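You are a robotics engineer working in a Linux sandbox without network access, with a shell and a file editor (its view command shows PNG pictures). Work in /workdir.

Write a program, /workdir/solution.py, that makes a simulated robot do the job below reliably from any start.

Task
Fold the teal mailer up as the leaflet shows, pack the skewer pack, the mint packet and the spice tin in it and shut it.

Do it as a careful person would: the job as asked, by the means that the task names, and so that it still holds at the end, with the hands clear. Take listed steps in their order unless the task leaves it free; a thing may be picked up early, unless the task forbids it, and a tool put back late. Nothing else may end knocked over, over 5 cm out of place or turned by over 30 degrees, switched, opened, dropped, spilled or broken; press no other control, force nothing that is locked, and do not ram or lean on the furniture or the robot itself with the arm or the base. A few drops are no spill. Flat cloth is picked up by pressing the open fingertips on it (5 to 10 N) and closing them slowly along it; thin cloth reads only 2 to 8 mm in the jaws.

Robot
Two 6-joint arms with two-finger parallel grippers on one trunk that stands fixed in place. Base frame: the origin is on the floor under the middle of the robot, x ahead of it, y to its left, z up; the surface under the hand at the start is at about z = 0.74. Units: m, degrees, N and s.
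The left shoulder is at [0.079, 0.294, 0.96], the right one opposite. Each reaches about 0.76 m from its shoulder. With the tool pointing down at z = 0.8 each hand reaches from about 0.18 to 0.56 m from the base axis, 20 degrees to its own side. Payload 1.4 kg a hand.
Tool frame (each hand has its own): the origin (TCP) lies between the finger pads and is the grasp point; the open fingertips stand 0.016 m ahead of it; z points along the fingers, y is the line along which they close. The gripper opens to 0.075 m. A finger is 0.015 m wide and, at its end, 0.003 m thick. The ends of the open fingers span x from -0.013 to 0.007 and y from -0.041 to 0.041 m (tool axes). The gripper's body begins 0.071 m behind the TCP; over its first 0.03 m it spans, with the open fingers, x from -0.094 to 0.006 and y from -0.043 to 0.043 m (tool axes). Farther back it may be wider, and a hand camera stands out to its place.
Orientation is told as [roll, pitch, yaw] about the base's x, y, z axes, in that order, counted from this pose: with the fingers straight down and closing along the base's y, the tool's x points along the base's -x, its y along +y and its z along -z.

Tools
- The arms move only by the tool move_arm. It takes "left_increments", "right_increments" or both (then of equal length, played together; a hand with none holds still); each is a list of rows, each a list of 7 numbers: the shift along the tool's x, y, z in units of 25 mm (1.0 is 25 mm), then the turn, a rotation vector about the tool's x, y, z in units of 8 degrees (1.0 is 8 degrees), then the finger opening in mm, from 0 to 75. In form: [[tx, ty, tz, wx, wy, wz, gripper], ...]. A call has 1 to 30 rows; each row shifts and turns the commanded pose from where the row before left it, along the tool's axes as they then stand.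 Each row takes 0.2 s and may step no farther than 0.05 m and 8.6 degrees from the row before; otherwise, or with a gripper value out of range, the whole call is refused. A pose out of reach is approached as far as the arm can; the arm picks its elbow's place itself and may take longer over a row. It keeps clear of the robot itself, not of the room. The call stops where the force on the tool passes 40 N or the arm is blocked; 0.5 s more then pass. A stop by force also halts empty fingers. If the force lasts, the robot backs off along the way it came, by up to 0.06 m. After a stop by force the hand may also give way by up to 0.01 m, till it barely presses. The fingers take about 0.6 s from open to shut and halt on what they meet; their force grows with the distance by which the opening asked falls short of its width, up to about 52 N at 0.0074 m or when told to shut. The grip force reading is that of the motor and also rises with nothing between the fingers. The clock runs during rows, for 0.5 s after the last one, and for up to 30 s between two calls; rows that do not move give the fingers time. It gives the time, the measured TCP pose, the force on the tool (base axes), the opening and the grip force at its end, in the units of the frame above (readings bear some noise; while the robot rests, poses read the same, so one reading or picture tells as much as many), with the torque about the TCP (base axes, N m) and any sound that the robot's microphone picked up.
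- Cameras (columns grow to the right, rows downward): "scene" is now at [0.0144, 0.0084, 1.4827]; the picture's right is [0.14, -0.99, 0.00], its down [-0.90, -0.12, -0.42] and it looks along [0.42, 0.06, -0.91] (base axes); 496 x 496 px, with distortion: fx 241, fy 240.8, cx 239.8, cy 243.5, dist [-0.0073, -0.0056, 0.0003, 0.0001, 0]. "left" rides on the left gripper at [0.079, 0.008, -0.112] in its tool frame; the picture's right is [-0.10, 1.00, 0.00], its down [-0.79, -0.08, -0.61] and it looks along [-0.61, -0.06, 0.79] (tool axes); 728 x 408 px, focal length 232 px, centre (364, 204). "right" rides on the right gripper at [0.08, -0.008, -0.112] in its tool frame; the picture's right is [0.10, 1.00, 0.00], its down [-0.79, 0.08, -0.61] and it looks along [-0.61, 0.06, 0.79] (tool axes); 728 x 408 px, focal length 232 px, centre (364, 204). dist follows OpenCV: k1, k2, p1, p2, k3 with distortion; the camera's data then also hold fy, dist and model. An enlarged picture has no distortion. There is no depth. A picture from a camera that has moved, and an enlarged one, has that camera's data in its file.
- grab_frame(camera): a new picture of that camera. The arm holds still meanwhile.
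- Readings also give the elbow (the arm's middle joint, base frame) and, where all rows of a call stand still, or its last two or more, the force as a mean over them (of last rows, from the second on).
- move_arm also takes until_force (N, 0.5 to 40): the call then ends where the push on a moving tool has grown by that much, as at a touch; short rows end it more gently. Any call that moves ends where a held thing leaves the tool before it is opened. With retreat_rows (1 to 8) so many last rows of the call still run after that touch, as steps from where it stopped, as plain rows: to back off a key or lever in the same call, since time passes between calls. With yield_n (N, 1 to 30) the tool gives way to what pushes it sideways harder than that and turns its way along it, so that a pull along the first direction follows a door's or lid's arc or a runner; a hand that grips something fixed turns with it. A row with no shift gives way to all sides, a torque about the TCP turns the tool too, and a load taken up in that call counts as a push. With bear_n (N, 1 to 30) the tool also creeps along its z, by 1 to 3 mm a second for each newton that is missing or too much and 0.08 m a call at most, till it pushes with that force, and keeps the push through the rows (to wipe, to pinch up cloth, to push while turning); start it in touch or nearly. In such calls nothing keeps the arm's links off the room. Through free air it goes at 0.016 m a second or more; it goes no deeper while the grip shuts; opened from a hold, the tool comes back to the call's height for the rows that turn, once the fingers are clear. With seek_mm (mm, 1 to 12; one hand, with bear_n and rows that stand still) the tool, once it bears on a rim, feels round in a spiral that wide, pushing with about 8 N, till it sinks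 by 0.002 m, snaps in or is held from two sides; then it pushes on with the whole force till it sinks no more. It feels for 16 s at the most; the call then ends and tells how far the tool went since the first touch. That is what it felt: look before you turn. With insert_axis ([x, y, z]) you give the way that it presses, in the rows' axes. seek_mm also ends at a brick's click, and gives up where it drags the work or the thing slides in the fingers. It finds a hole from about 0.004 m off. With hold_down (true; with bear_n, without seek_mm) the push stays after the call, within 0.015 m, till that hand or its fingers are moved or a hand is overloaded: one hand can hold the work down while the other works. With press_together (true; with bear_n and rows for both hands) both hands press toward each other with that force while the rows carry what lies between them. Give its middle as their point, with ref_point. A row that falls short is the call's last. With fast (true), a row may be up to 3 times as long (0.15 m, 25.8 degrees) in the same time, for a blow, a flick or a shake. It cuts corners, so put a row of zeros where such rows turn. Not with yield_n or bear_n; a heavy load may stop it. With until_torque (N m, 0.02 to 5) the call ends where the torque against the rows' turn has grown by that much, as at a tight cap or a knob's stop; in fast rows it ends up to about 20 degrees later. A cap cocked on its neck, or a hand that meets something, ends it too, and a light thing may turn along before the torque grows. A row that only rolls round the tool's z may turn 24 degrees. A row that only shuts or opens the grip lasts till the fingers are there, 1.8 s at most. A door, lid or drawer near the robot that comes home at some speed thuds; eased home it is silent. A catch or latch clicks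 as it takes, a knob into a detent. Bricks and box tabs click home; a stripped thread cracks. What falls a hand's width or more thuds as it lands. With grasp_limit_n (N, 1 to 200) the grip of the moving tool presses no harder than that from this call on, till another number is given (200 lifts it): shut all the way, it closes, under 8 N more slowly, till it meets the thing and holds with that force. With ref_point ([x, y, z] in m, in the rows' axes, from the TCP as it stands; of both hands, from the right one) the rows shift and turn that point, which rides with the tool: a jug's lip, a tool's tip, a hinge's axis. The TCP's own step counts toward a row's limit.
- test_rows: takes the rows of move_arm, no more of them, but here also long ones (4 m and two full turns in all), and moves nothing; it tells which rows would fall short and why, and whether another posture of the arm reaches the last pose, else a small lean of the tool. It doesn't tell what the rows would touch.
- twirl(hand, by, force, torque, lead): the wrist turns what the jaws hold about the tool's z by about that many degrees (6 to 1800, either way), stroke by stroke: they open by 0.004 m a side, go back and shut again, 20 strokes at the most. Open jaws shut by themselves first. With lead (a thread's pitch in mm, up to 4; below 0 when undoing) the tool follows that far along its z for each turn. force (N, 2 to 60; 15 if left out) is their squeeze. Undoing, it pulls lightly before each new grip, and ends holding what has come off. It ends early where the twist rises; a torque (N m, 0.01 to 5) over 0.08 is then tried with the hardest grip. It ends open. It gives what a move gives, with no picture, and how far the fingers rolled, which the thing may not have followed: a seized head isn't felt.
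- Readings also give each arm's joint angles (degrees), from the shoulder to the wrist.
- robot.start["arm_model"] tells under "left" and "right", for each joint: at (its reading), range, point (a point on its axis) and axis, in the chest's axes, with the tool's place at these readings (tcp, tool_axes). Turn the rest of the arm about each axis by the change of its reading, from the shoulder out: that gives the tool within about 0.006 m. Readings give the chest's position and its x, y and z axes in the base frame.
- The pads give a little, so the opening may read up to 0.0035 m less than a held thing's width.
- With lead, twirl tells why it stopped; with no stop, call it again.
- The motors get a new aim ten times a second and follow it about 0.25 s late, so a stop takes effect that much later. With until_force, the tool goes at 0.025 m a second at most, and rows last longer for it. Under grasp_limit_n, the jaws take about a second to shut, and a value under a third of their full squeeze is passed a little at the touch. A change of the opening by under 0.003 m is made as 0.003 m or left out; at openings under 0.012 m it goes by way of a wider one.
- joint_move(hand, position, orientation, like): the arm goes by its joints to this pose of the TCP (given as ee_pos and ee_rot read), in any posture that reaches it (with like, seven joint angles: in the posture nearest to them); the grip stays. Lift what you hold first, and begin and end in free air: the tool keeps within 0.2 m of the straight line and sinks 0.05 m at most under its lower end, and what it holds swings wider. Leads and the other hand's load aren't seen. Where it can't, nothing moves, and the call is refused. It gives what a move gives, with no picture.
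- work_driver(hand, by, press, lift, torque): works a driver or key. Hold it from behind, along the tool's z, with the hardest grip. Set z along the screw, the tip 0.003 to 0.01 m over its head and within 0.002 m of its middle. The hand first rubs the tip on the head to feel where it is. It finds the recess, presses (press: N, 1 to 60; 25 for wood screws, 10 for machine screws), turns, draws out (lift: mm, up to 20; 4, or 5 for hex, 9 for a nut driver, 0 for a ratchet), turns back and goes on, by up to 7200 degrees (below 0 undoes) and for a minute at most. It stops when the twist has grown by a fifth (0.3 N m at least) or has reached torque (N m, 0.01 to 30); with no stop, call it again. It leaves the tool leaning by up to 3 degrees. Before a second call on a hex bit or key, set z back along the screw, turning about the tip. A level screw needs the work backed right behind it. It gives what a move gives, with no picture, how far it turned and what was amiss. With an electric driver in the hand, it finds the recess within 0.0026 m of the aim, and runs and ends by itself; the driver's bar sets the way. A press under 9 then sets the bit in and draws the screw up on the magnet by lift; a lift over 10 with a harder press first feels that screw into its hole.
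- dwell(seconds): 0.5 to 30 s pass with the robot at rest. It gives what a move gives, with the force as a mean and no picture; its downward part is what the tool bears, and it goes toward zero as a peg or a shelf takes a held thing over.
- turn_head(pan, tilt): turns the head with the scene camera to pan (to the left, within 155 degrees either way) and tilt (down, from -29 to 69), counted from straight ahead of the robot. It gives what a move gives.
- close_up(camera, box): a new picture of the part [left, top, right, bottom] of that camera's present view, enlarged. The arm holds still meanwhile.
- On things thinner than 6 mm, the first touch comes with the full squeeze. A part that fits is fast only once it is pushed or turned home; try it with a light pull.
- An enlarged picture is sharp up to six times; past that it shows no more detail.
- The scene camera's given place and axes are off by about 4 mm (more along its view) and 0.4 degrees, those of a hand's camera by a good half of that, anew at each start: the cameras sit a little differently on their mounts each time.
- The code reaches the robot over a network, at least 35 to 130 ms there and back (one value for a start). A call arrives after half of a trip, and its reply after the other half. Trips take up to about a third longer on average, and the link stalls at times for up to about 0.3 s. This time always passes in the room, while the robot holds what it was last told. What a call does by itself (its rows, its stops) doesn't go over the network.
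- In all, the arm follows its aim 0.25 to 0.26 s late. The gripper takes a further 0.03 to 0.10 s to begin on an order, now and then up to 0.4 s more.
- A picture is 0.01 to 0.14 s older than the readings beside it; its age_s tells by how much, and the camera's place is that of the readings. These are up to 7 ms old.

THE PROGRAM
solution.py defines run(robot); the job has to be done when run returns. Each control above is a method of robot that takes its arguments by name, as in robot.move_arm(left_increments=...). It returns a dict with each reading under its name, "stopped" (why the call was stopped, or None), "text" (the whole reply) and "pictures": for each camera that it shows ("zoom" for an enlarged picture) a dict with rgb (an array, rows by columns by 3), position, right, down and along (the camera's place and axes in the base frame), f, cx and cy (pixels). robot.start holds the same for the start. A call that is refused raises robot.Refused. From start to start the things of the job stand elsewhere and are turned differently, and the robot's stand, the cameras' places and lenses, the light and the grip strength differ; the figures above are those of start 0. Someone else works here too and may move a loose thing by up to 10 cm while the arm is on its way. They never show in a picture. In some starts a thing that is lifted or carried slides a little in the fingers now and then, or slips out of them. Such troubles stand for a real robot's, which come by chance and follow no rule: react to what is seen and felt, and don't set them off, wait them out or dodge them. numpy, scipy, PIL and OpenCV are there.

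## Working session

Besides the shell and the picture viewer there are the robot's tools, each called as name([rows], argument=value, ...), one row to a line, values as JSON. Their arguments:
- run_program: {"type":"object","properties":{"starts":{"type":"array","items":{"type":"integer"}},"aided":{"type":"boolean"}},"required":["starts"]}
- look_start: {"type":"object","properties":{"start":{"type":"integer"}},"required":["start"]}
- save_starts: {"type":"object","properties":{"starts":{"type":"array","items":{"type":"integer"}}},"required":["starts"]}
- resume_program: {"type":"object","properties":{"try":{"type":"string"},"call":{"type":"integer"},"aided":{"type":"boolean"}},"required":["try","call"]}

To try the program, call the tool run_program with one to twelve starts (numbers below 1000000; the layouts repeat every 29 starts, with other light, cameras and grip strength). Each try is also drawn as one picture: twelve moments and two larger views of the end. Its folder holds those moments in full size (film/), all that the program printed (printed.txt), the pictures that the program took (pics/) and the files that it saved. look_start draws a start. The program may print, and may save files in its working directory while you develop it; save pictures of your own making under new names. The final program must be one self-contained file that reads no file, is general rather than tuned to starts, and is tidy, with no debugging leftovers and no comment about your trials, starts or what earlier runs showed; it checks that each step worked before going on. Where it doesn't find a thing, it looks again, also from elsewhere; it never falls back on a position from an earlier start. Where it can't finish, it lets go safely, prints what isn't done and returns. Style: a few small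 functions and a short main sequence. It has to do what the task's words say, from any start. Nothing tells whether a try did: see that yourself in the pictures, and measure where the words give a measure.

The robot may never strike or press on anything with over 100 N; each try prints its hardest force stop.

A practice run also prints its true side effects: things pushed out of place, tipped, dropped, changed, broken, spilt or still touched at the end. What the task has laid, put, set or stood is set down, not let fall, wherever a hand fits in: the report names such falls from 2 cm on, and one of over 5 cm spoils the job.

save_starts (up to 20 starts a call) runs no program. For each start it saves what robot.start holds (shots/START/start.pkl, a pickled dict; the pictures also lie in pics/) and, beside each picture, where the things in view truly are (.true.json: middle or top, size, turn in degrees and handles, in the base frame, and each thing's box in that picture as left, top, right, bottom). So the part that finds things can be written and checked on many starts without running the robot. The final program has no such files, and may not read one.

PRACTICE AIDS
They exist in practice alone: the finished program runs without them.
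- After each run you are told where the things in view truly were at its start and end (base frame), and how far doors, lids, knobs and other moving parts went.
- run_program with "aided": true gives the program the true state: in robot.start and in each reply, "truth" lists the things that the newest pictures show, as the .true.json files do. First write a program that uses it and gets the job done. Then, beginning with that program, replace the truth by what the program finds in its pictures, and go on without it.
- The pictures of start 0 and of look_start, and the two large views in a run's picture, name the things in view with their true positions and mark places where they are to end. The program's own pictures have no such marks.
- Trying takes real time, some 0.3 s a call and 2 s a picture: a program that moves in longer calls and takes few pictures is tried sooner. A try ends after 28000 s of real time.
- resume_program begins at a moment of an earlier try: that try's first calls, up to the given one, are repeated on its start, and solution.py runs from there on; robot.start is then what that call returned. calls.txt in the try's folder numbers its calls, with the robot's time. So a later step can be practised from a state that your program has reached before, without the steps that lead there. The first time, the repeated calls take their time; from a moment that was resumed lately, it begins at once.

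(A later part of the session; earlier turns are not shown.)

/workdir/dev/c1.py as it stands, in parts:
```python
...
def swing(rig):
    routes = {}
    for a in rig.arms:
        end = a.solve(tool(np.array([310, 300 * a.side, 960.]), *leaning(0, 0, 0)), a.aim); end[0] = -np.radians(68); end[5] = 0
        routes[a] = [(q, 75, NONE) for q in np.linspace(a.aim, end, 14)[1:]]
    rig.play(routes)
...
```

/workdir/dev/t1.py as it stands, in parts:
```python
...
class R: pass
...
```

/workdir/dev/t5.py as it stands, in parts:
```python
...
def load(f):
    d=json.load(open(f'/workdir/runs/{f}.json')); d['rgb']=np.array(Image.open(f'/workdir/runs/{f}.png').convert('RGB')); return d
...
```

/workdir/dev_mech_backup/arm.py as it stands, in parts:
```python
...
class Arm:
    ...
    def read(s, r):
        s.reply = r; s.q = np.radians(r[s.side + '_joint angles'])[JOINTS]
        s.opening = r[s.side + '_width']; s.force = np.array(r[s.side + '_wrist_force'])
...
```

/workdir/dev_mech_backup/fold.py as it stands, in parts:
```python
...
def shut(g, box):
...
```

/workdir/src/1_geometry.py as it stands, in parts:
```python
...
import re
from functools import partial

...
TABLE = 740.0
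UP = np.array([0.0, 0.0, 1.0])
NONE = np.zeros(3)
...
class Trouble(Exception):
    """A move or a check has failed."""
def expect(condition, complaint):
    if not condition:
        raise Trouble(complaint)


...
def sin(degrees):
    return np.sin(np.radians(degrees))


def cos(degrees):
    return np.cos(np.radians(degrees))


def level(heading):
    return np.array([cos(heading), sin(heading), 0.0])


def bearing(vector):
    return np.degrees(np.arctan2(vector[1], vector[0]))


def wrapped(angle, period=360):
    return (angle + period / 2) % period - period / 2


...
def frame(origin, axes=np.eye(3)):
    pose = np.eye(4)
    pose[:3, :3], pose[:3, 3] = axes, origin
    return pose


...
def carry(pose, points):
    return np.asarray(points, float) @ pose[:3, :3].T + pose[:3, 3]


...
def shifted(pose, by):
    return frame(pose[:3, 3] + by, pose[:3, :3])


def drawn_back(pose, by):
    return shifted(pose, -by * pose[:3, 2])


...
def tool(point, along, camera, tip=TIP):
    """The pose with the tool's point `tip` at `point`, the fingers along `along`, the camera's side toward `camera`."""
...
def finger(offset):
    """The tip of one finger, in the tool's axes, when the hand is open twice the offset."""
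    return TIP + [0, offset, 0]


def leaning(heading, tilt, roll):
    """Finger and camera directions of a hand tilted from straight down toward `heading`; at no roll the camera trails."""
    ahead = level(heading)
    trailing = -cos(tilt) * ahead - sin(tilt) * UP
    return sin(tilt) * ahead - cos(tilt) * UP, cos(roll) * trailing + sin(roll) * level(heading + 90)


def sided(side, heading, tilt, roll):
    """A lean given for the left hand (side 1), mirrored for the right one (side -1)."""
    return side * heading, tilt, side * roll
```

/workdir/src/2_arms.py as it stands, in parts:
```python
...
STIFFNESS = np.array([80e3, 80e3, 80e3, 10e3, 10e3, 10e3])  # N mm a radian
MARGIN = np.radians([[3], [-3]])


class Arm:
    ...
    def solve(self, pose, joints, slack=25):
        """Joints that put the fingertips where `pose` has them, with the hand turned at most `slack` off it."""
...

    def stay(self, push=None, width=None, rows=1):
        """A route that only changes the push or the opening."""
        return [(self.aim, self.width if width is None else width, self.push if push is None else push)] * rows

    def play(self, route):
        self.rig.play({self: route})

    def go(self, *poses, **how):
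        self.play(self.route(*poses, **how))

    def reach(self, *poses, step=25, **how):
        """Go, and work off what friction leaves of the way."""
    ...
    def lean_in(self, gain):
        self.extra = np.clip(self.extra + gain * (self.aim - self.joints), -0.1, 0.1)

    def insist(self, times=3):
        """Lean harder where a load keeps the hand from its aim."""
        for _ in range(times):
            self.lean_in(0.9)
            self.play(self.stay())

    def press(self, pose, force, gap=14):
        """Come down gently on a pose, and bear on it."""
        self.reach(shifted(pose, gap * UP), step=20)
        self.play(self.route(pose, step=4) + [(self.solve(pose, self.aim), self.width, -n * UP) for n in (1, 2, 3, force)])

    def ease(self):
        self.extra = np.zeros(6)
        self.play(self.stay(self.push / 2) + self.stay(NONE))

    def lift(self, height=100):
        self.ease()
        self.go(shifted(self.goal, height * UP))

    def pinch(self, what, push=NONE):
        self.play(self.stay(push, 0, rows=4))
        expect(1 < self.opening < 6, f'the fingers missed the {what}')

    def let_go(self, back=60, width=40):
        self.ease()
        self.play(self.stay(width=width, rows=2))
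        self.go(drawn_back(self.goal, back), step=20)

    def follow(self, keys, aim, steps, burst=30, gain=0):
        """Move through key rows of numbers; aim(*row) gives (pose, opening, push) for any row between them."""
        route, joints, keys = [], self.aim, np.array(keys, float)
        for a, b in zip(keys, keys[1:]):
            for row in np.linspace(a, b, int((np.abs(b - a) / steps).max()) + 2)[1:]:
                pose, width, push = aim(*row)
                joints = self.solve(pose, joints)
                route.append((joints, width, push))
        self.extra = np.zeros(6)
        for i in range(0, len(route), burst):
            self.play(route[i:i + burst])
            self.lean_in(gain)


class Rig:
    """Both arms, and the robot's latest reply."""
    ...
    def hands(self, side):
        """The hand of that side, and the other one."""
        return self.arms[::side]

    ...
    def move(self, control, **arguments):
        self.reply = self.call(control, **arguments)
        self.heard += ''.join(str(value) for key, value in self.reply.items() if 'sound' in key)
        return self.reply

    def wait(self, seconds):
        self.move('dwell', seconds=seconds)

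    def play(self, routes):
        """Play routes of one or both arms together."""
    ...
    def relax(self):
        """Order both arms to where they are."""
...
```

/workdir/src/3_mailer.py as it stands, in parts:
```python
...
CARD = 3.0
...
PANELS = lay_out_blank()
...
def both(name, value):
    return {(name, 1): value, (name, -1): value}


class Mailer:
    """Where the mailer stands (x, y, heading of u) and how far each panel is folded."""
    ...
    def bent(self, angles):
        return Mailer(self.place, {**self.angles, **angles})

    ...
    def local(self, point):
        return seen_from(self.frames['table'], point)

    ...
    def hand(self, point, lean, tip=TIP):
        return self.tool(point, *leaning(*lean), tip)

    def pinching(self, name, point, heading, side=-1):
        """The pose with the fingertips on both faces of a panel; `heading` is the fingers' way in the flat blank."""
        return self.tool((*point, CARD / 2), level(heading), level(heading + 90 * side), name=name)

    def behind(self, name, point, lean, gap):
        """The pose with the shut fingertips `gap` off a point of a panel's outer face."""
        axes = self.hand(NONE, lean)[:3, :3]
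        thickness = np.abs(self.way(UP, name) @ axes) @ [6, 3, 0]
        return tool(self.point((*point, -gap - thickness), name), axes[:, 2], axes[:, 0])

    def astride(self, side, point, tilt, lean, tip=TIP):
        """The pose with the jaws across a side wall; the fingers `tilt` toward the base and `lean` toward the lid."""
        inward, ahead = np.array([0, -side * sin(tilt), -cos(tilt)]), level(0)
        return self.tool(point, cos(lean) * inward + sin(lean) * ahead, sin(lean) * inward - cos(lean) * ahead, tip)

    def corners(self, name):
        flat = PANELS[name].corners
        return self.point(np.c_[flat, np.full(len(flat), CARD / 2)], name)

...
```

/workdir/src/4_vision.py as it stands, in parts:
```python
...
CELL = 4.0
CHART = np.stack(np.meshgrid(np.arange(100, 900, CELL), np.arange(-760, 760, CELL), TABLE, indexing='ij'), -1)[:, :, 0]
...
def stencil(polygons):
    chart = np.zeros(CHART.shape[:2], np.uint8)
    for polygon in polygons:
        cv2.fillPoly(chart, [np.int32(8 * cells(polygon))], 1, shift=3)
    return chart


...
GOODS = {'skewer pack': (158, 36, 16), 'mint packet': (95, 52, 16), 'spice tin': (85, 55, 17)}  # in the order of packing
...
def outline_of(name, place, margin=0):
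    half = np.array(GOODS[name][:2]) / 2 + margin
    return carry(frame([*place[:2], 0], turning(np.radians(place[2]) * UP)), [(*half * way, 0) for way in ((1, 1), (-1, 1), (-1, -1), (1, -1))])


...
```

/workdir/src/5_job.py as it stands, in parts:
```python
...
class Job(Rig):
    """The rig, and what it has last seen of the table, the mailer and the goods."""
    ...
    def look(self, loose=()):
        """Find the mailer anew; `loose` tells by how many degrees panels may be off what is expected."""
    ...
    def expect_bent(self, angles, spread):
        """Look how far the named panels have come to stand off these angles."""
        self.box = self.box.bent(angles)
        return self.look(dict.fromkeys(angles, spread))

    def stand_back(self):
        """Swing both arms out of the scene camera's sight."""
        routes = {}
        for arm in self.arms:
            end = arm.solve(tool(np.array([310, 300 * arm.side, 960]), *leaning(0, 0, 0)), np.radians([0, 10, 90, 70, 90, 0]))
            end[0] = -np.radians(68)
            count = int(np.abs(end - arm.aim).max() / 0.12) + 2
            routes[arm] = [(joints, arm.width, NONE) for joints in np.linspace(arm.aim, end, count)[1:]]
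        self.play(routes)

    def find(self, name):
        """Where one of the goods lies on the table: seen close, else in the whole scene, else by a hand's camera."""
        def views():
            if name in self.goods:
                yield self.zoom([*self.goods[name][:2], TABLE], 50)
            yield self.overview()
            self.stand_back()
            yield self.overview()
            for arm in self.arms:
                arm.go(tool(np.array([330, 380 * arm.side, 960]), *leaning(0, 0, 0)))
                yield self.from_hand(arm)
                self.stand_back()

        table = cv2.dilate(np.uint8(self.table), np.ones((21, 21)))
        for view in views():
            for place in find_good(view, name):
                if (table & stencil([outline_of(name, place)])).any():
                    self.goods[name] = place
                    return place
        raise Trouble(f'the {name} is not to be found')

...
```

```bash
cd /workdir && python3 - <<'E'
s=open('src/2_arms.py').read()
s=s.replace('''MARGIN = np.radians([[3], [-3]])
''','''MARGIN = np.radians([[3], [-3]])
NEUTRAL = np.radians([0, 10, 90, 70, 90, 0])
''')
s=s.replace('''    def stay(self''','''    def swing(self, joints):
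        """A route by the joints, for long ways through free air."""
        self.extra = np.zeros(6)
        count = int(np.abs(joints - self.aim).max() / 0.12) + 2
        return [(between, self.width, NONE) for between in np.linspace(self.aim, joints, count)[1:]]

    def stay(self''')
s=s.replace('''    def let_go(self''','''    def grip(self, width, limit=200):
        self.width = width
        self.rig.move('move_arm', grasp_limit_n=limit, **{self.name + '_increments': [[0] * 6 + [width]] * 3})

    def let_go(self''')
open('src/2_arms.py','w').write(s)
s=open('src/5_job.py').read()
a=s.index("        routes = {}\n"); b=s.index("    def find(self")
s=s[:a]+'''        self.play({arm: arm.swing(np.radians([-68, -4, 95, 81, 90, 0])) for arm in self.arms})

    def stand_by(self):
        """Both hands to their waiting places beside the mailer."""
        self.play({arm: arm.route(self.box.hand((-40, 215 * arm.side, 140), sided(arm.side, -60, 42, -75)), width=0) for arm in self.arms})

'''+s[b:]
open('src/5_job.py','w').write(s)
E
python3 - <<'E'
exec(open('/workdir/dev/t1.py').read().split("if __name__")[0])
r=R(); r.start=pickle.load(open('/workdir/shots/0/start.pkl','rb')); g=Rig(r)
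for a in g.arms: print(np.degrees(a.solve(tool(np.array([310, 300 * a.side, 960]), *leaning(0, 0, 0)), NEUTRAL)), a.pivots[0], np.degrees(a.limits))
E
cat > src/6_prepare.py <<'E'


# ---------------------------------------------------------------- making room

HANDS_ROOM = [(-130, -330, 0), (-130, 330, 0), (80, 330, 0), (80, -330, 0)]


def footprint(*boxes, margin=0):
    shape = stencil([box.corners(name) for box in boxes for name in PANELS])
    return cv2.dilate(shape, np.ones((1 + 2 * int(margin / CELL),) * 2))


def clash(a, b):
    return np.count_nonzero(a & b)


def outward(arm, point):
    """How far from the arm's shoulder a point lies, and in which direction."""
    way = np.asarray(point)[:2] - arm.pivots[0, :2]
    return np.linalg.norm(way), bearing(way)


def slide(job, arm, poses, width, force):
    """Press the fingertips on a flat thing and slide it along with them."""
    arm.width = width
    arm.play(arm.swing(arm.solve(shifted(poses[0], 110 * UP), NEUTRAL)))
    arm.press(poses[0], force)
    arm.go(*poses[1:], push=-force * UP, step=14, turn=5)
    arm.insist(2)
    arm.lift()
    job.stand_back()


def parking_spot(job, name, arm, taken):
    """The nearest spot for one of the goods that is free and within the arm's easy reach."""
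    place = job.goods[name]
    others = stencil([outline_of(other, where, 22) for other, where in job.goods.items() if other != name])
    unfit, in_the_way = taken | others | ~job.table, others | footprint(job.box)

    def cost(spot):
        there = [*spot, place[2]]
        way = cv2.convexHull(np.float32([*outline_of(name, place), *outline_of(name, there)])[:, :2].copy())[:, 0]
        return (10 * clash(stencil([outline_of(name, there, 10)]), unfit) + 2 * clash(stencil([way]), in_the_way)
                + 10 * max(0, outward(arm, spot)[0] - 440, 265 - spot[0]) + np.linalg.norm(spot - place[:2]))

    spots = [np.array([x, arm.side * y]) for x in range(280, 500, 15) for y in range(160, 620, 15)]
    best = min(spots, key=cost)
    return best if cost(best) < cost(place[:2]) - 120 else None


def park(job, name, taken):
    """Slide one of the goods off the taken part of the table and into reach; gives the arm on its side."""
    for _ in range(4):
        place = job.find(name)
        arm = job.left if place[1] > job.box.place[1] else job.right
        spot = parking_spot(job, name, arm, taken)
        if spot is None:
            return arm
        far, heading = outward(arm, place)
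        lean = leaning(heading, np.interp(far, [440, 550, 700], [5, 22, 52]), 80 * arm.side)
        slide(job, arm, [tool(np.array([*point, TABLE + GOODS[name][2] + 2]), *lean) for point in (place[:2], spot)], 0, 4)
    raise Trouble(f'the {name} does not go out of the way')


def obstacles(job):
    return (~job.table & (CHART[..., 0] > job.edge + 60)) | (CHART[..., 0] < 110)


def work_place(job):
    """Where the blank is to lie: lid away from the robot, clear of obstacles, its front edge not just at the table's."""
    blocked = obstacles(job)

    def cost(place):
        box = Mailer(place)
        inside = box.point((-131.5, PRY_AT, 0))[0] - job.edge
        return 10 * clash(footprint(box, margin=16), blocked) + 300 * (-14 < inside < 22) + 3 * abs(place[0] - 420) + place[1] + 6 * place[2]

    return np.array(min(product(range(390, 456, 5), range(0, 131, 15), (0, 5, 10)), key=cost))


def way_to(job, place):
    """The blank at short steps from where it lies to `place`, on a bow that passes the obstacles."""
    start, end = job.box.point((62, 0, 0)), job.box.moved(place).point((62, 0, 0))
    turn, blocked = wrapped(place[2] - job.box.place[2]), obstacles(job)

    def way(bow):
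        shares = np.linspace(0, 1, int(max(np.linalg.norm(end - start) / 20, abs(turn) / 6)) + 2)
        centres = start + np.outer(shares, end - start) + np.outer(sin(180 * shares), bow)
        return [job.box.moved([*(centre - 62 * level(heading))[:2], heading])
                for centre, heading in zip(centres, job.box.place[2] + shares * turn)]

    return way(min(product((0, -35, -70), (0, 40, 80, 120), [0]),
                   key=lambda bow: 5 * clash(footprint(*way(bow), margin=8), blocked) + np.linalg.norm(bow)))


def longest_stroke(job, way):
    """The arm, and its poses, that slide the blank farthest along a way with two fingertips."""
    def reach_of(arm, contact):
        points = [box.point(contact) for box in way[:17]]
        fit = [230 < outward(arm, point)[0] < 455 and point[0] > max(280, job.edge + 50) for point in points]
        count = (fit + [False]).index(False)
        return count, -max([outward(arm, point)[0] for point in points[:count]], default=0)

    contacts = [*product(range(-85, 240, 25), (-45, 0, 45), [CARD + 2]), *product([0], (-200, -150, -100, 100, 150, 200), [CARD + 2])]
    arm, contact = max(product(job.arms, contacts), key=lambda choice: reach_of(*choice))
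    way = way[:reach_of(arm, contact)[0]]
    expect(len(way) > 1, 'the blank is out of reach')
    middle = way[len(way) // 2]
    heading = outward(arm, middle.point(contact))[1] - middle.place[2]
    return arm, [box.hand(contact, (heading, 0, 0)) for box in way]


def make_room(job):
    """Slide the goods aside and the blank to its work place."""
    place = work_place(job)
    for _ in range(9):
        way = way_to(job, place)
        taken = footprint(*way[1:], margin=12) | stencil([way[-1].point(HANDS_ROOM)])
        for name in GOODS:
            job.find(name)
        for name in GOODS:
            park(job, name, taken)
        if (np.abs(wrapped(job.look().place - place, np.array([1e4, 1e4, 360]))) < [6, 10, 2.5]).all():
            return
        arm, poses = longest_stroke(job, way_to(job, place))
        before = job.box
        slide(job, arm, poses, 75, 9)
        moved = poses[-1] @ np.linalg.inv(poses[0]) @ before.frame('table')
        job.box = before.moved([*moved[:2, 3], bearing(moved[:3, 0])])
        job.look()
    raise Trouble('the blank does not go to its work place')
E
sed -i 's/^from functools import partial/from functools import partial\nfrom itertools import product/' src/1_geometry.py
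cat > src/7_fold.py <<'E'


# ---------------------------------------------------------------- folding
# The card springs back by about a third, so each crease is bent well past its angle and held for a while.

PRY_AT = -70


def hold(job, arm, point, lean, force=16, over=105):
    """Pin the card to the table with the shut fingertips."""
    box = job.box
    arm.go(box.hand((*point, over), lean), width=0)
    arm.press(box.hand((*point, 5), lean), force)
    expect(np.linalg.norm(job.look().place - box.place) < 20, 'the mailer has moved')
    return job.box


def over_wall(job, arm):
    arm.go(job.box.hand((-10, 110 * arm.side, 135), sided(arm.side, -60, 30, 33)), width=0)


def unhold(job, arm):
    arm.lift()
    over_wall(job, arm)


def raise_front_edge(job):
    """Pry the front half up by its edge while the back wall is held down; it stays a little raised."""
    (left, right), box, pad = job.arms, job.box, finger(15)

    def outside(u, height):
        return box.hand((u, PRY_AT, height), (0, 8, -90), pad)

    def edge(angle, tilt, deep, inward, up):
        pose = box.hand((61.5 - 193 * cos(angle), PRY_AT, floor + 193 * sin(angle)), (0, tilt, -90), pad - deep * UP)
        return pose, 30, box.way([inward * cos(angle) + up * sin(angle), inward / 8, up * cos(angle) - inward * sin(angle)])

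    right.go(outside(-146, 60), width=30)
    right.press(outside(-141, 2), 3)
    floor, down = max(box.local(carry(right.pose, pad))[2], -4), left.push
    right.go(edge(0, 8, 0, 0, 0)[0], push=box.way([2, 0, -2]), step=3)
    job.play({right: right.stay(edge(0, 8, 0, 9, -2)[2]), left: left.stay(down - box.way([4, 0, 0]))})
    right.follow([(0, 8, 0, 9, -1), (1.5, 8, 0, 9, 1.5), (4, 10, 0, 9, 2), (15, 22, 1, 9, 2), (30, 30, 4, 8, 2), (48, 30, 8, 6, 2)],
                 edge, [1, 2, 2, 9, 1.2], burst=10)
    job.wait(6)
    left.play(left.stay(down))
    right.follow([(48, 30, 8, 3, 0), (14, 20, 8, 0, 0)], edge, [4, 4, 2, 9, 1.2])
    right.go(shifted(right.goal, box.way([-20, 0, 0])), shifted(right.goal, box.way([-20, -20, 30])), step=25)
    expect(job.expect_bent({'base': 10, 'back': 10}, 5).angles['base'] > 6, 'the front edge has not risen')


def fold_front_wall(job):
    left, right = job.arms
    job.stand_by()
    hold(job, left, (108, 0), (-80, 44, -40), 18)
    if job.box.point((-131.5, 0, 0), 'front')[2] < TABLE + 22:
        raise_front_edge(job)
    box = job.box

    def grip(angle, down):
        return box.bent({'base': 0, 'back': 0, 'front': angle}).pinching('front', (-107, -50), 47), 0, -down * UP

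    pinch, (u, _, height) = grip(62, 0)[0], box.local(box.point((-131.5, 0, 0), 'front'))
    low = np.clip(height - 26, 9, 45)

    def under(ahead, height):
        return tool(box.point((u + ahead, -50, height)), pinch[:3, 2], pinch[:3, 0], finger(-37.5 * np.sign(pinch[2, 1])))

    right.go(under(-12, low + 60), width=75)
    right.reach(under(-6, low + 11), step=15)
    right.go(under(0, low), under(16, low), step=4)
    route = right.route(pinch, step=5, turn=6)
    right.play([(joints, width, push) for (joints, _, push), width in zip(route, np.linspace(75, 0, len(route) + 1)[1:])])
    right.pinch('front wall', -3 * UP)
    left.ease()
    left.go(shifted(left.goal, box.way([0, 30, 60])), shifted(left.goal, box.way([-30, 200, 120])))
    right.follow([(62, 3), (100, 6), (150, 6)], grip, 5, burst=6)
    job.wait(9)
    right.follow([(150, 6), (84, 3)], grip, 6)
    right.let_go()
    expect(job.expect_bent({'front': 80}, 12).angles['front'] > 72, 'the front wall does not stand')


def fold_back_wall(job):
    """Swing the lid over by its left wing, the back wall with it."""
    (left, right), wing = job.arms, ('wing', 1)
    left.go(job.box.hand((180, 200, 130), (-62, 60, -80)), width=40)
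    right.lift(60)
    job.box = job.box.bent({'base': 0})
    box = hold(job, right, (8, -18), (63, 22, -30), over=150)
    start = box.angles['back']

    def grip(back, lid, bend, heading, ahead=0, up=0):
        return box.bent({'back': back, 'lid': lid, wing: bend}).pinching(wing, (192, 120), heading), 0, box.way([ahead, 0, up])

    def under(ahead, v, up):
        axes = grip(start, 0, 30, -72)[0][:3, :3]
        point = box.point((61.5 + 130 * cos(start) + ahead, v, max(9, 130 * sin(start) - 16) + up))
        return tool(point, axes[:, 2], axes[:, 0], finger(-20 * np.sign(axes[2, 1])))

    left.reach(under(-10, 172, 20), step=20)
    left.go(under(-9, 165, 0), step=4)
    left.go(under(2, 122, 0), step=8)
    first, upright, over = (start + 2, 2, 30, -73, 0, 2), (86, 0, 16, -102, -2, -9), (158, -14, 0, -100, 0, -10)
    left.go(grip(*first)[0], width=14, step=5)
    left.pinch('wing')
    rising = [(35, 3, 27, -82, -1, 2), (60, 3, 26, -92, -1.5, 2), (80, 0, 18, -102, -2, 0)]
    left.follow([first, *(key for key in rising if key[0] > start + 10), upright], grip, [4, 4, 4, 4, 2, 3], burst=15)
    right.lift()
    right.go(box.hand((-20, -230, 150), (63, 35, -30)), box.hand((90, -220, 110), (80, 55, -30)))
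    left.follow([upright, (110, 0, 12, -104, -4, -10), (135, -8, 4, -104, -3, -10), over], grip, 4, burst=4, gain=0.4)
    left.insist(6, gain=0.4, rows=4)
    left.follow([over, (120, -8, 8, -102, -1, -5), (90, -5, 16, -100, 0, -3)], grip, 6)
    left.let_go()
    job.box = job.box.bent({'back': 84, wing: 12, **both('back ear', -10)})
    box = job.look({'back': 12, 'lid': 4, wing: 8, **both('back ear', 5)})
    expect(box.angles['back'] > 72, 'the back wall does not stand')


def push_flap(job, arm, name, point, keys):
    """Fold an ear or a wing in by pushing on its outer face. Keys: its angle, the hand's lean, the force."""
    box = job.box

    def aim(angle, heading, tilt, roll, force, gap, out=0):
        pose = box.bent({name: angle}).behind(name, (point[0], arm.side * (point[1] + out)), sided(arm.side, heading, tilt, roll), gap)
        return pose, 0, force * box.bent({name: angle - 25}).way(UP, name)

    keys, upright = [(*keys[0], 22), *((*key, 0) for key in keys)], next(key for key in keys if key[0] == 90)
    arm.go(shifted(aim(*keys[0], 45)[0], 20 * UP), width=0)
    arm.reach(aim(*keys[0])[0])
    arm.follow(keys, aim, [8, 6, 6, 6, 2, 8], burst=6)
    arm.insist()
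    job.wait(6)
    arm.follow([keys[-1], (*keys[-2][:4], 0, 0), (*upright[:4], 0, 0), (75, *upright[1:4], 0, 20)], aim, [12, 8, 8, 8, 2, 10])
    arm.go(shifted(arm.goal, box.way([0, 60 * arm.side, 20])), step=25)
    job.box = box.bent({name: 90})


EARS = {'back ear': ((97, 141), [(-10, -72, 55, -90, 0), (90, -58, 52, -108, 0), (130, -42, 47, -124, 0), (163, -31, 50, -120, 0)]),
        'front ear': ((-97, 141), [(0, -50, 55, -90, 0), (90, -70, 55, -98, 0), (130, -78, 57, -100, 0), (163, -85, 62, -90, 0)])}


def fold_ears(job, side):
    arm, holder = job.hands(side)
    job.stand_by()
    over_wall(job, holder)
    hold(job, holder, (12, -13 * side), sided(side, 60, 27, -33))
    for ear, (point, keys) in EARS.items():
        if job.box.angles[ear, side] < 80:
            push_flap(job, arm, (ear, side), point, keys)
    unhold(job, holder)
    job.stand_by()
    box = job.look({'front': 10, 'back': 10, **{(ear, side): 12 for ear in EARS}})
    expect(min(box.angles[ear, side] for ear in EARS) > 78, 'an ear has not stayed in')


def square_up(job):
    """Press the left ears down, which draws the front and back walls upright."""
    arm, box = job.left, job.box

    def across(u, height):
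        return box.hand((u, 82, height), (-65 + u / 4, 57, 0))

    arm.go(box.hand((-30, 150, 110), (-72, 57, 0)), width=0)
    for end in (-1, 1):
        arm.go(across(40 * end, 85), step=25)
        arm.go(across(40 * end, 68), step=4)
        arm.go(across(40 * end, 68), across(30 * end, 66), across(20 * end, 62), across(10 * end, 56), push=-4 * UP, step=4)
        arm.go(across(10 * end, 85), step=25)
    arm.go(box.hand((0, 170, 130), (-65, 57, 0)))
    job.stand_by()
    box = job.expect_bent({'front': 82, 'back': 84}, 6)
    expect(min(box.angles['front'], box.angles['back']) > 77, 'the walls lean out')


def rolled(side, outer, over):
    """A side flap's angles, with the outer wall at `outer` and the inner wall `over` that."""
    top = min(0.82 * over, 90)
    return {('outer', side): outer, ('top', side): top, ('inner', side): over - top}


def raise_side_edge(job, arm):
    """Pry a side flap's end up by its edge; it stays a little raised."""
    box, side = job.box, arm.side
    inward, pad = box.way([0, -side, 0]), finger(20 * side)

    def edge(angle, force, up, out=0):
        point = (0, side * (176 + 73 * cos(angle) + out), floor + 73 * sin(angle))
        along, across = cos(0.85 * angle), sin(0.85 * angle)
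        push = (force * along + up * across) * inward + (up * along - force * across) * UP
        return box.astride(side, point, 8 + angle / 8, angle ** 2 / 235, pad), 40, push

    floor = 2
    arm.go(shifted(edge(0, 0, 0, 13)[0], 88 * UP), width=40)
    arm.press(edge(0, 0, 0, 10)[0], 3)
    floor = box.local(carry(arm.pose, pad))[2]
    arm.go(edge(0, 0, 0)[0], push=2 * inward - 2 * UP, step=3)
    arm.play(arm.stay(6.5 * inward - 2 * UP))
    arm.follow([(0, 6.5, -1), (4, 6.5, 1), (30, 6.5, 1), (68, 6, 1)], edge, [3.5, 9, 9], burst=4)
    job.wait(2)
    arm.follow([(68, 3, 0), (35, 0, 0)], edge, 8)
    arm.go(shifted(arm.goal, -40 * inward), step=25)
    job.box = box.bent(rolled(side, 1, 25))


def roll_side(job, arm):
    """Go under a side flap's raised end, roll it over the ears and press it till its tabs click into the slots."""
    box, side = job.box, arm.side
    inward = box.way([0, -side, 0])

    def aim(outer, over, tilt, width):
        point = box.local(box.bent(rolled(side, outer, over)).point((0, 223 * side, 0), ('inner', side)))
        return box.astride(side, point, tilt, 38, finger(-side * width / 2)), width, NONE

    keys = [(0, 25, 50, 0), (20, 38, 57, 10), (45, 42, 60, 50), (70, 45, 60, 75), (90, 55, 58, 75), (90, 90, 37, 63),
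            (90, 135, 7, 40), (90, 160, -13, 32), (90, 170, -13, 24), (90, 180, -13, 16), (90, 180, -4, 9)]
    under = shifted(aim(*keys[0])[0], -4 * UP)
    arm.go(shifted(under, 24 * UP - 45 * inward), width=0, step=25, turn=6)
    arm.reach(shifted(under, -40 * inward))
    arm.go(under, step=10)
    job.heard = ''
    for pair in zip(keys, keys[1:]):
        arm.follow(pair, aim, np.abs(np.subtract(*pair)) / 5.5 + 1e-3)
    arm.go(box.astride(side, (4, 100 * side, 20), 0, 41), step=4, push=-3 * UP, width=14)
    for force in (14, 20, 22):
        arm.play([(arm.aim, width, -force * UP) for width in (12, 0, 0, 0, 14, 14, 14)])
        if 'click' in job.heard:
            break
    arm.ease()
    arm.play(arm.stay(width=36, rows=2))
    arm.go(shifted(arm.goal, 75 * UP), step=25)
    job.box = box.bent(rolled(side, 90, 180))


def fold_side_wall(job, side):
    arm, holder = job.hands(side)
    over_wall(job, holder)
    box = hold(job, holder, (8, -42 * side), sided(side, 62, 25, -29))
    if box.point((0, 249 * side, 0), ('inner', side))[2] < TABLE + 18:
        raise_side_edge(job, arm)
    roll_side(job, arm)
    arm.go(job.box.hand((-40, 215 * side, 140), sided(side, -60, 42, -75)))
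    unhold(job, holder)
    job.stand_by()
    job.box = job.box.bent({'front': 88, 'back': 88, ('front ear', side): 90, ('back ear', side): 90})
    box = job.look({('outer', side): 15})
    expect(box.angles['outer', side] > 83, 'a side wall has not locked')
E
cat > src/8_pack.py <<'E'


# ---------------------------------------------------------------- packing and shutting

def gripping(point, heading):
    """The pose that holds a flat thing by its long sides."""
    return tool(np.asarray(point, float), *leaning(heading, 20, 0))


def pack(job, name):
    """Lay one of the goods lengthwise in the middle of the mailer, on those before it."""
    width = GOODS[name][1]
    stack = CARD + sum(GOODS[other][2] for other in list(GOODS)[:list(GOODS).index(name)])
    job.stand_back()
    arm = park(job, name, stencil([job.box.point([(-150, -180, 0), (-150, 180, 0), (150, 180, 0), (150, -180, 0)])]))
    box, place = job.look(), job.goods[name]
    radial = outward(arm, place)[1]
    pick = gripping([*place[:2], TABLE + 5], radial + wrapped(place[2] - radial + 10 * arm.side, 180) - 10 * arm.side)
    arm.width = 75
    arm.play(arm.swing(arm.solve(shifted(pick, 80 * UP), NEUTRAL)))
    arm.reach(shifted(pick, 22 * UP))
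    arm.reach(pick, step=6)
    arm.grip(0, 20)
    expect(abs(arm.opening - width) < 5, f'the fingers missed the {name}')

    def over(v, height):
        return gripping(box.point((0, v * arm.side, height + 5)), box.place[2] - 90 * arm.side)

    arm.go(shifted(pick, 30 * UP), over(220, 40), over(200, 95), over(0, 95), step=25, turn=6)
    expect(abs(arm.opening - width) < 5, f'the {name} has slipped')
    arm.reach(over(0, 88))
    arm.reach(over(0, stack + 8), step=10)
    arm.go(over(0, stack - 3), push=-UP, step=3)
    arm.grip(width + 10)
    arm.go(over(0, 100), over(220, 120), step=25)
    del job.goods[name]
    job.stand_back()
    job.look()


def tuck_grip(box, side):
    return box.pinching('tuck', (294, 62 * side), -102 * side, -side)


def take_tuck(job, arm):
    pose = tuck_grip(job.box, arm.side)
    arm.go(drawn_back(pose, 75), width=36)
    arm.reach(drawn_back(pose, 40), pose, step=15)
    arm.pinch('tuck flap')


def fold_tuck(job):
    job.stand_by()
    box, arm = job.look({'lid': 4, 'tuck': 4}), job.right

    def aim(tuck, lid, down):
        return tuck_grip(box.bent({'tuck': tuck, 'lid': lid}), arm.side), 0, -down * UP

    take_tuck(job, arm)
    start = box.angles['tuck']
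    arm.follow([(start, box.angles['lid'], 0), (start + 15, 4, 6), (104, 3, 6)], aim, [5, 2, 2], burst=6)
    job.wait(6)
    arm.follow([(104, 3, 6), (58, 1, 6)], aim, 6)
    arm.let_go(80, 36)
    expect(job.expect_bent({'tuck': 56}, 12).angles['tuck'] > 45, 'the tuck flap has not stayed bent')


WING = [(-10, -80, 62, -90, 0), (15, -77, 61, -92, 3), (90, -68, 60, -100, 4), (130, -55, 58, -110, 3), (150, -45, 60, -110, 2)]


def fold_wing(job, side):
    arm, holder = job.hands(side)
    take_tuck(job, holder)
    holder.play(holder.stay(-6 * UP))
    job.look()
    push_flap(job, arm, ('wing', side), (188, 139), WING)
    holder.let_go(80, 36)
    expect(job.look({('wing', side): 12}).angles['wing', side] > 84, 'a wing has not stayed in')


def shut_lid(job):
    """Lead the tuck flap in behind the front wall between the open fingers, and press the lid down."""
    arm, box = job.right, job.look()

    def aim(lid, tuck, tilt, width, down):
        point = box.local(box.bent({'lid': lid, 'tuck': tuck}).point((294, 0, 0), 'tuck'))
        return box.hand(point, (0, tilt, -90), finger(width / 2)), width, -down * UP

    tuck = box.angles['tuck']
    keys = [(0, tuck, 50, 52, 0), (3, tuck + 10, 48, 52, 4), (12, 105, 30, 52, 5), (26, 112, 10, 46, 5), (30, 118, 10, 36, 5),
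            (45, 118, 22, 36, 3), (58, 118, 33, 36, 2), (67, 114, 40, 39, 2)]
    start = aim(*keys[0])[0]
    arm.go(shifted(start, box.way([-30, -150, 30])), shifted(start, box.way([-20, 0, 30])), width=52)
    arm.reach(shifted(start, 8 * UP))
    for pair in zip(keys, keys[1:]):
        arm.follow(pair, aim, np.abs(np.subtract(*pair)) / 5.5 + 1e-3)
    for lid, width, force in ((74, 48, 2), (80, 60, 3), (88, 66, 4), (90, 66, 8), (90, 66, 14)):
        point = box.local(box.bent({'lid': lid}).point((226, 0, 0), 'lid'))
        arm.go(box.hand(point, (0, 30, -90), finger(-width / 2)), width=width, push=-force * UP, step=4)
    job.wait(10)
    arm.lift(60)
    job.stand_back()
    job.box = box.bent({'lid': 90, 'tuck': 90, **both('wing', 90)})
    expect(job.look({'lid': 15}).angles['lid'] > 85, 'the lid is not down')
E
cat > src/9_run.py <<'E'


# ---------------------------------------------------------------- the job

STEPS = [('find the blank', survey),
         ('calibrate the arms', calibrate_arms),
         ('make room', make_room),
         ('fold the front wall', fold_front_wall),
         ('fold the back wall', fold_back_wall),
         ('fold the left ears', partial(fold_ears, side=1)),
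         ('fold the right ears', partial(fold_ears, side=-1)),
         ('square the walls up', square_up),
         ('lock the left wall', partial(fold_side_wall, side=1)),
         ('lock the right wall', partial(fold_side_wall, side=-1)),
         *((f'pack the {name}', partial(pack, name=name)) for name in GOODS),
         ('fold the tuck flap', fold_tuck),
         ('fold the left wing', partial(fold_wing, side=1)),
         ('fold the right wing', partial(fold_wing, side=-1)),
         ('shut the lid', shut_lid)]


def retreat(job):
    """Let go of whatever the hands touch, and take them away."""
    job.relax()
    for arm in job.arms:
        arm.grip(min(75, arm.opening + 20))
        arm.go(drawn_back(arm.goal, 50), shifted(drawn_back(arm.goal, 50), 50 * UP), step=20)
    job.stand_back()


def carry_out(job, step):
    for _ in range(TRIES):
        try:
            step(job)
            return True
        except Trouble as trouble:
            print(trouble)
            retreat(job)
    return False


TRIES = 1


def run(robot):
    job = Job(robot)
    for number, (_, step) in enumerate(STEPS):
        if not carry_out(job, step):
            print('Not done:', ', '.join(what for what, _ in STEPS[number:]))
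            return
    print('The mailer is folded, packed and shut.')
E
python3 - <<'E'
s=open('/workdir/src/2_arms.py').read()
s=s.replace("""    def insist(self, times=3):""","""    def insist(self, times=3, gain=0.9, rows=1):""").replace("""            self.lean_in(0.9)
            self.play(self.stay())""","""            self.lean_in(gain)
            self.play(self.stay(rows=rows))""")
open('/workdir/src/2_arms.py','w').write(s)
E
```

```text
[  0.    4.7 100.6  74.7  90.    0. ] [ 60.2 300.2 919.2] [[-148.  -88.    2.  -88.    2. -118.]
 [ 173.  118.  175.   88.  178.  118.]]
[ -0.1   4.7 100.7  74.7  90.   -0. ] [  60.2 -299.8  919.2] [[-148.  -88.    2.  -88.    2. -118.]
 [ 173.  118.  175.   88.  178.  118.]]
```

```bash
cd /workdir && sed -i 's/np.radians(\[-68, -4, 95, 81, 90, 0\])/np.radians([-68, 5, 100, 75, 90, 0])/' src/5_job.py && cat dev/leaf.py | head -30; python3 - <<'E'
import json
for n in (0,12,23):
    print([ (t['name'],t.get('centre'),t.get('size'),t.get('yaw')) for t in json.load(open(f'/workdir/shots/{n}/pics/000_scene.true.json'))['things'] if 'mailer' not in t['name']])
E
```

```text
import pickle,numpy as np,cv2,sys
sys.path.insert(0,'dev')
from kin import *
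exec(open('dev/vis.py').read())
from scipy.ndimage import map_coordinates
from scipy.optimize import minimize
np.set_printoptions(precision=3,suppress=True,linewidth=200)
d=pickle.load(open('runs/063_start12/data.pkl','rb')); p=d['wide']['pictures']['zoom']
def ground(u,v,z):
    r=p['along']+p['right']*(u-p['cx'])/p['f']+p['down']*(v-p['cy'])/p['f']; return p['position']+r*(z-p['position'][2])/r[2]
C=np.array([ground(240+(u-496)/3.006,80+v/3.006,z) for u,v,z in ((583,95,1.005),(1010,94,1.005),(568,384,.742),(930,382,.742))]); print(C)
R0=rv([0,0,np.radians(1)]); c0=np.array([.688,-.287,0]); L=(C-c0)@R0; print(L)
a,b=np.meshgrid(np.linspace(.02,.98,50),np.linspace(.02,.98,36)); a=a.ravel()[:,None]; b=b.ravel()[:,None]
P=(L[0]*(1-a)+L[1]*a)*(1-b)+(L[2]*(1-a)+L[3]*a)*b
def tl(rgb,s):
    c=rgb.astype('f4'); t=(np.minimum(c[...,1],c[...,2])-c[...,0]); m=(t>2).astype('f4'); return cv2.GaussianBlur(m,(0,0),s)
def samp(p,im,X): uv=project(p,X)-.5; return map_coordinates(im,uv.T[::-1],order=1)
ref=samp(p,tl(p['rgb'],1.5),P@R0.T+c0); ref-=ref.mean()
out={}
for n in range(29):
    s=pickle.load(open(f'shots/{n}/start.pkl','rb')); q=s['pictures']['scene']; im=tl(q['rgb'],1.5)
    def f(x):
        v=samp(q,im,P@rv([0,0,np.radians(x[2])]).T+[x[0]/100,x[1]/100,0]); return -(v@ref)/np.sqrt(((v-v.mean())**2).sum()+3)/np.linalg.norm(ref)
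    G=sorted((f(x),x) for x in [(x,y,t) for x in np.arange(62,98,2) for y in np.arange(-48,-4,2) for t in (-12,-4,4,12)])[:6]
    r=min((minimize(f,g[1],method='Nelder-Mead',options=dict(initial_simplex=np.array(g[1])+np.vstack([np.zeros(3),np.diag([1,1,3])]))) for g in G),key=lambda r:r.fun); x=r.x
    B=L[2:]@rv([0,0,np.radians(x[2])]).T+[x[0]/100,x[1]/100,0]; print(n,round(-r.fun,2),x.round(),'front corners',B[:,:2].ravel()); out[n]=(x,-r.fun)
pickle.dump(out,open('dev/leaflets.pkl','wb'))
[('skewer pack', [0.3, -0.295, 0.748], [0.158, 0.036, 0.016], -112.0), ('mint packet', [0.284, 0.262, 0.748], [0.095, 0.052, 0.016], -157.0), ('spice tin', [0.228, 0.411, 0.748], [0.085, 0.055, 0.017], -64.0)]
[('skewer pack', [0.376, -0.327, 0.748], [0.158, 0.036, 0.016], -115.0), ('mint packet', [0.438, 0.386, 0.748], [0.095, 0.052, 0.016], 128.0), ('spice tin', [0.227, 0.463, 0.748], [0.085, 0.055, 0.017], 122.0)]
[('skewer pack', [0.474, -0.168, 0.748], [0.158, 0.036, 0.016], 47.0), ('mint packet', [0.507, 0.525, 0.748], [0.095, 0.052, 0.016], 98.0), ('spice tin', [0.307, 0.529, 0.748], [0.085, 0.055, 0.017], -102.0)]
```

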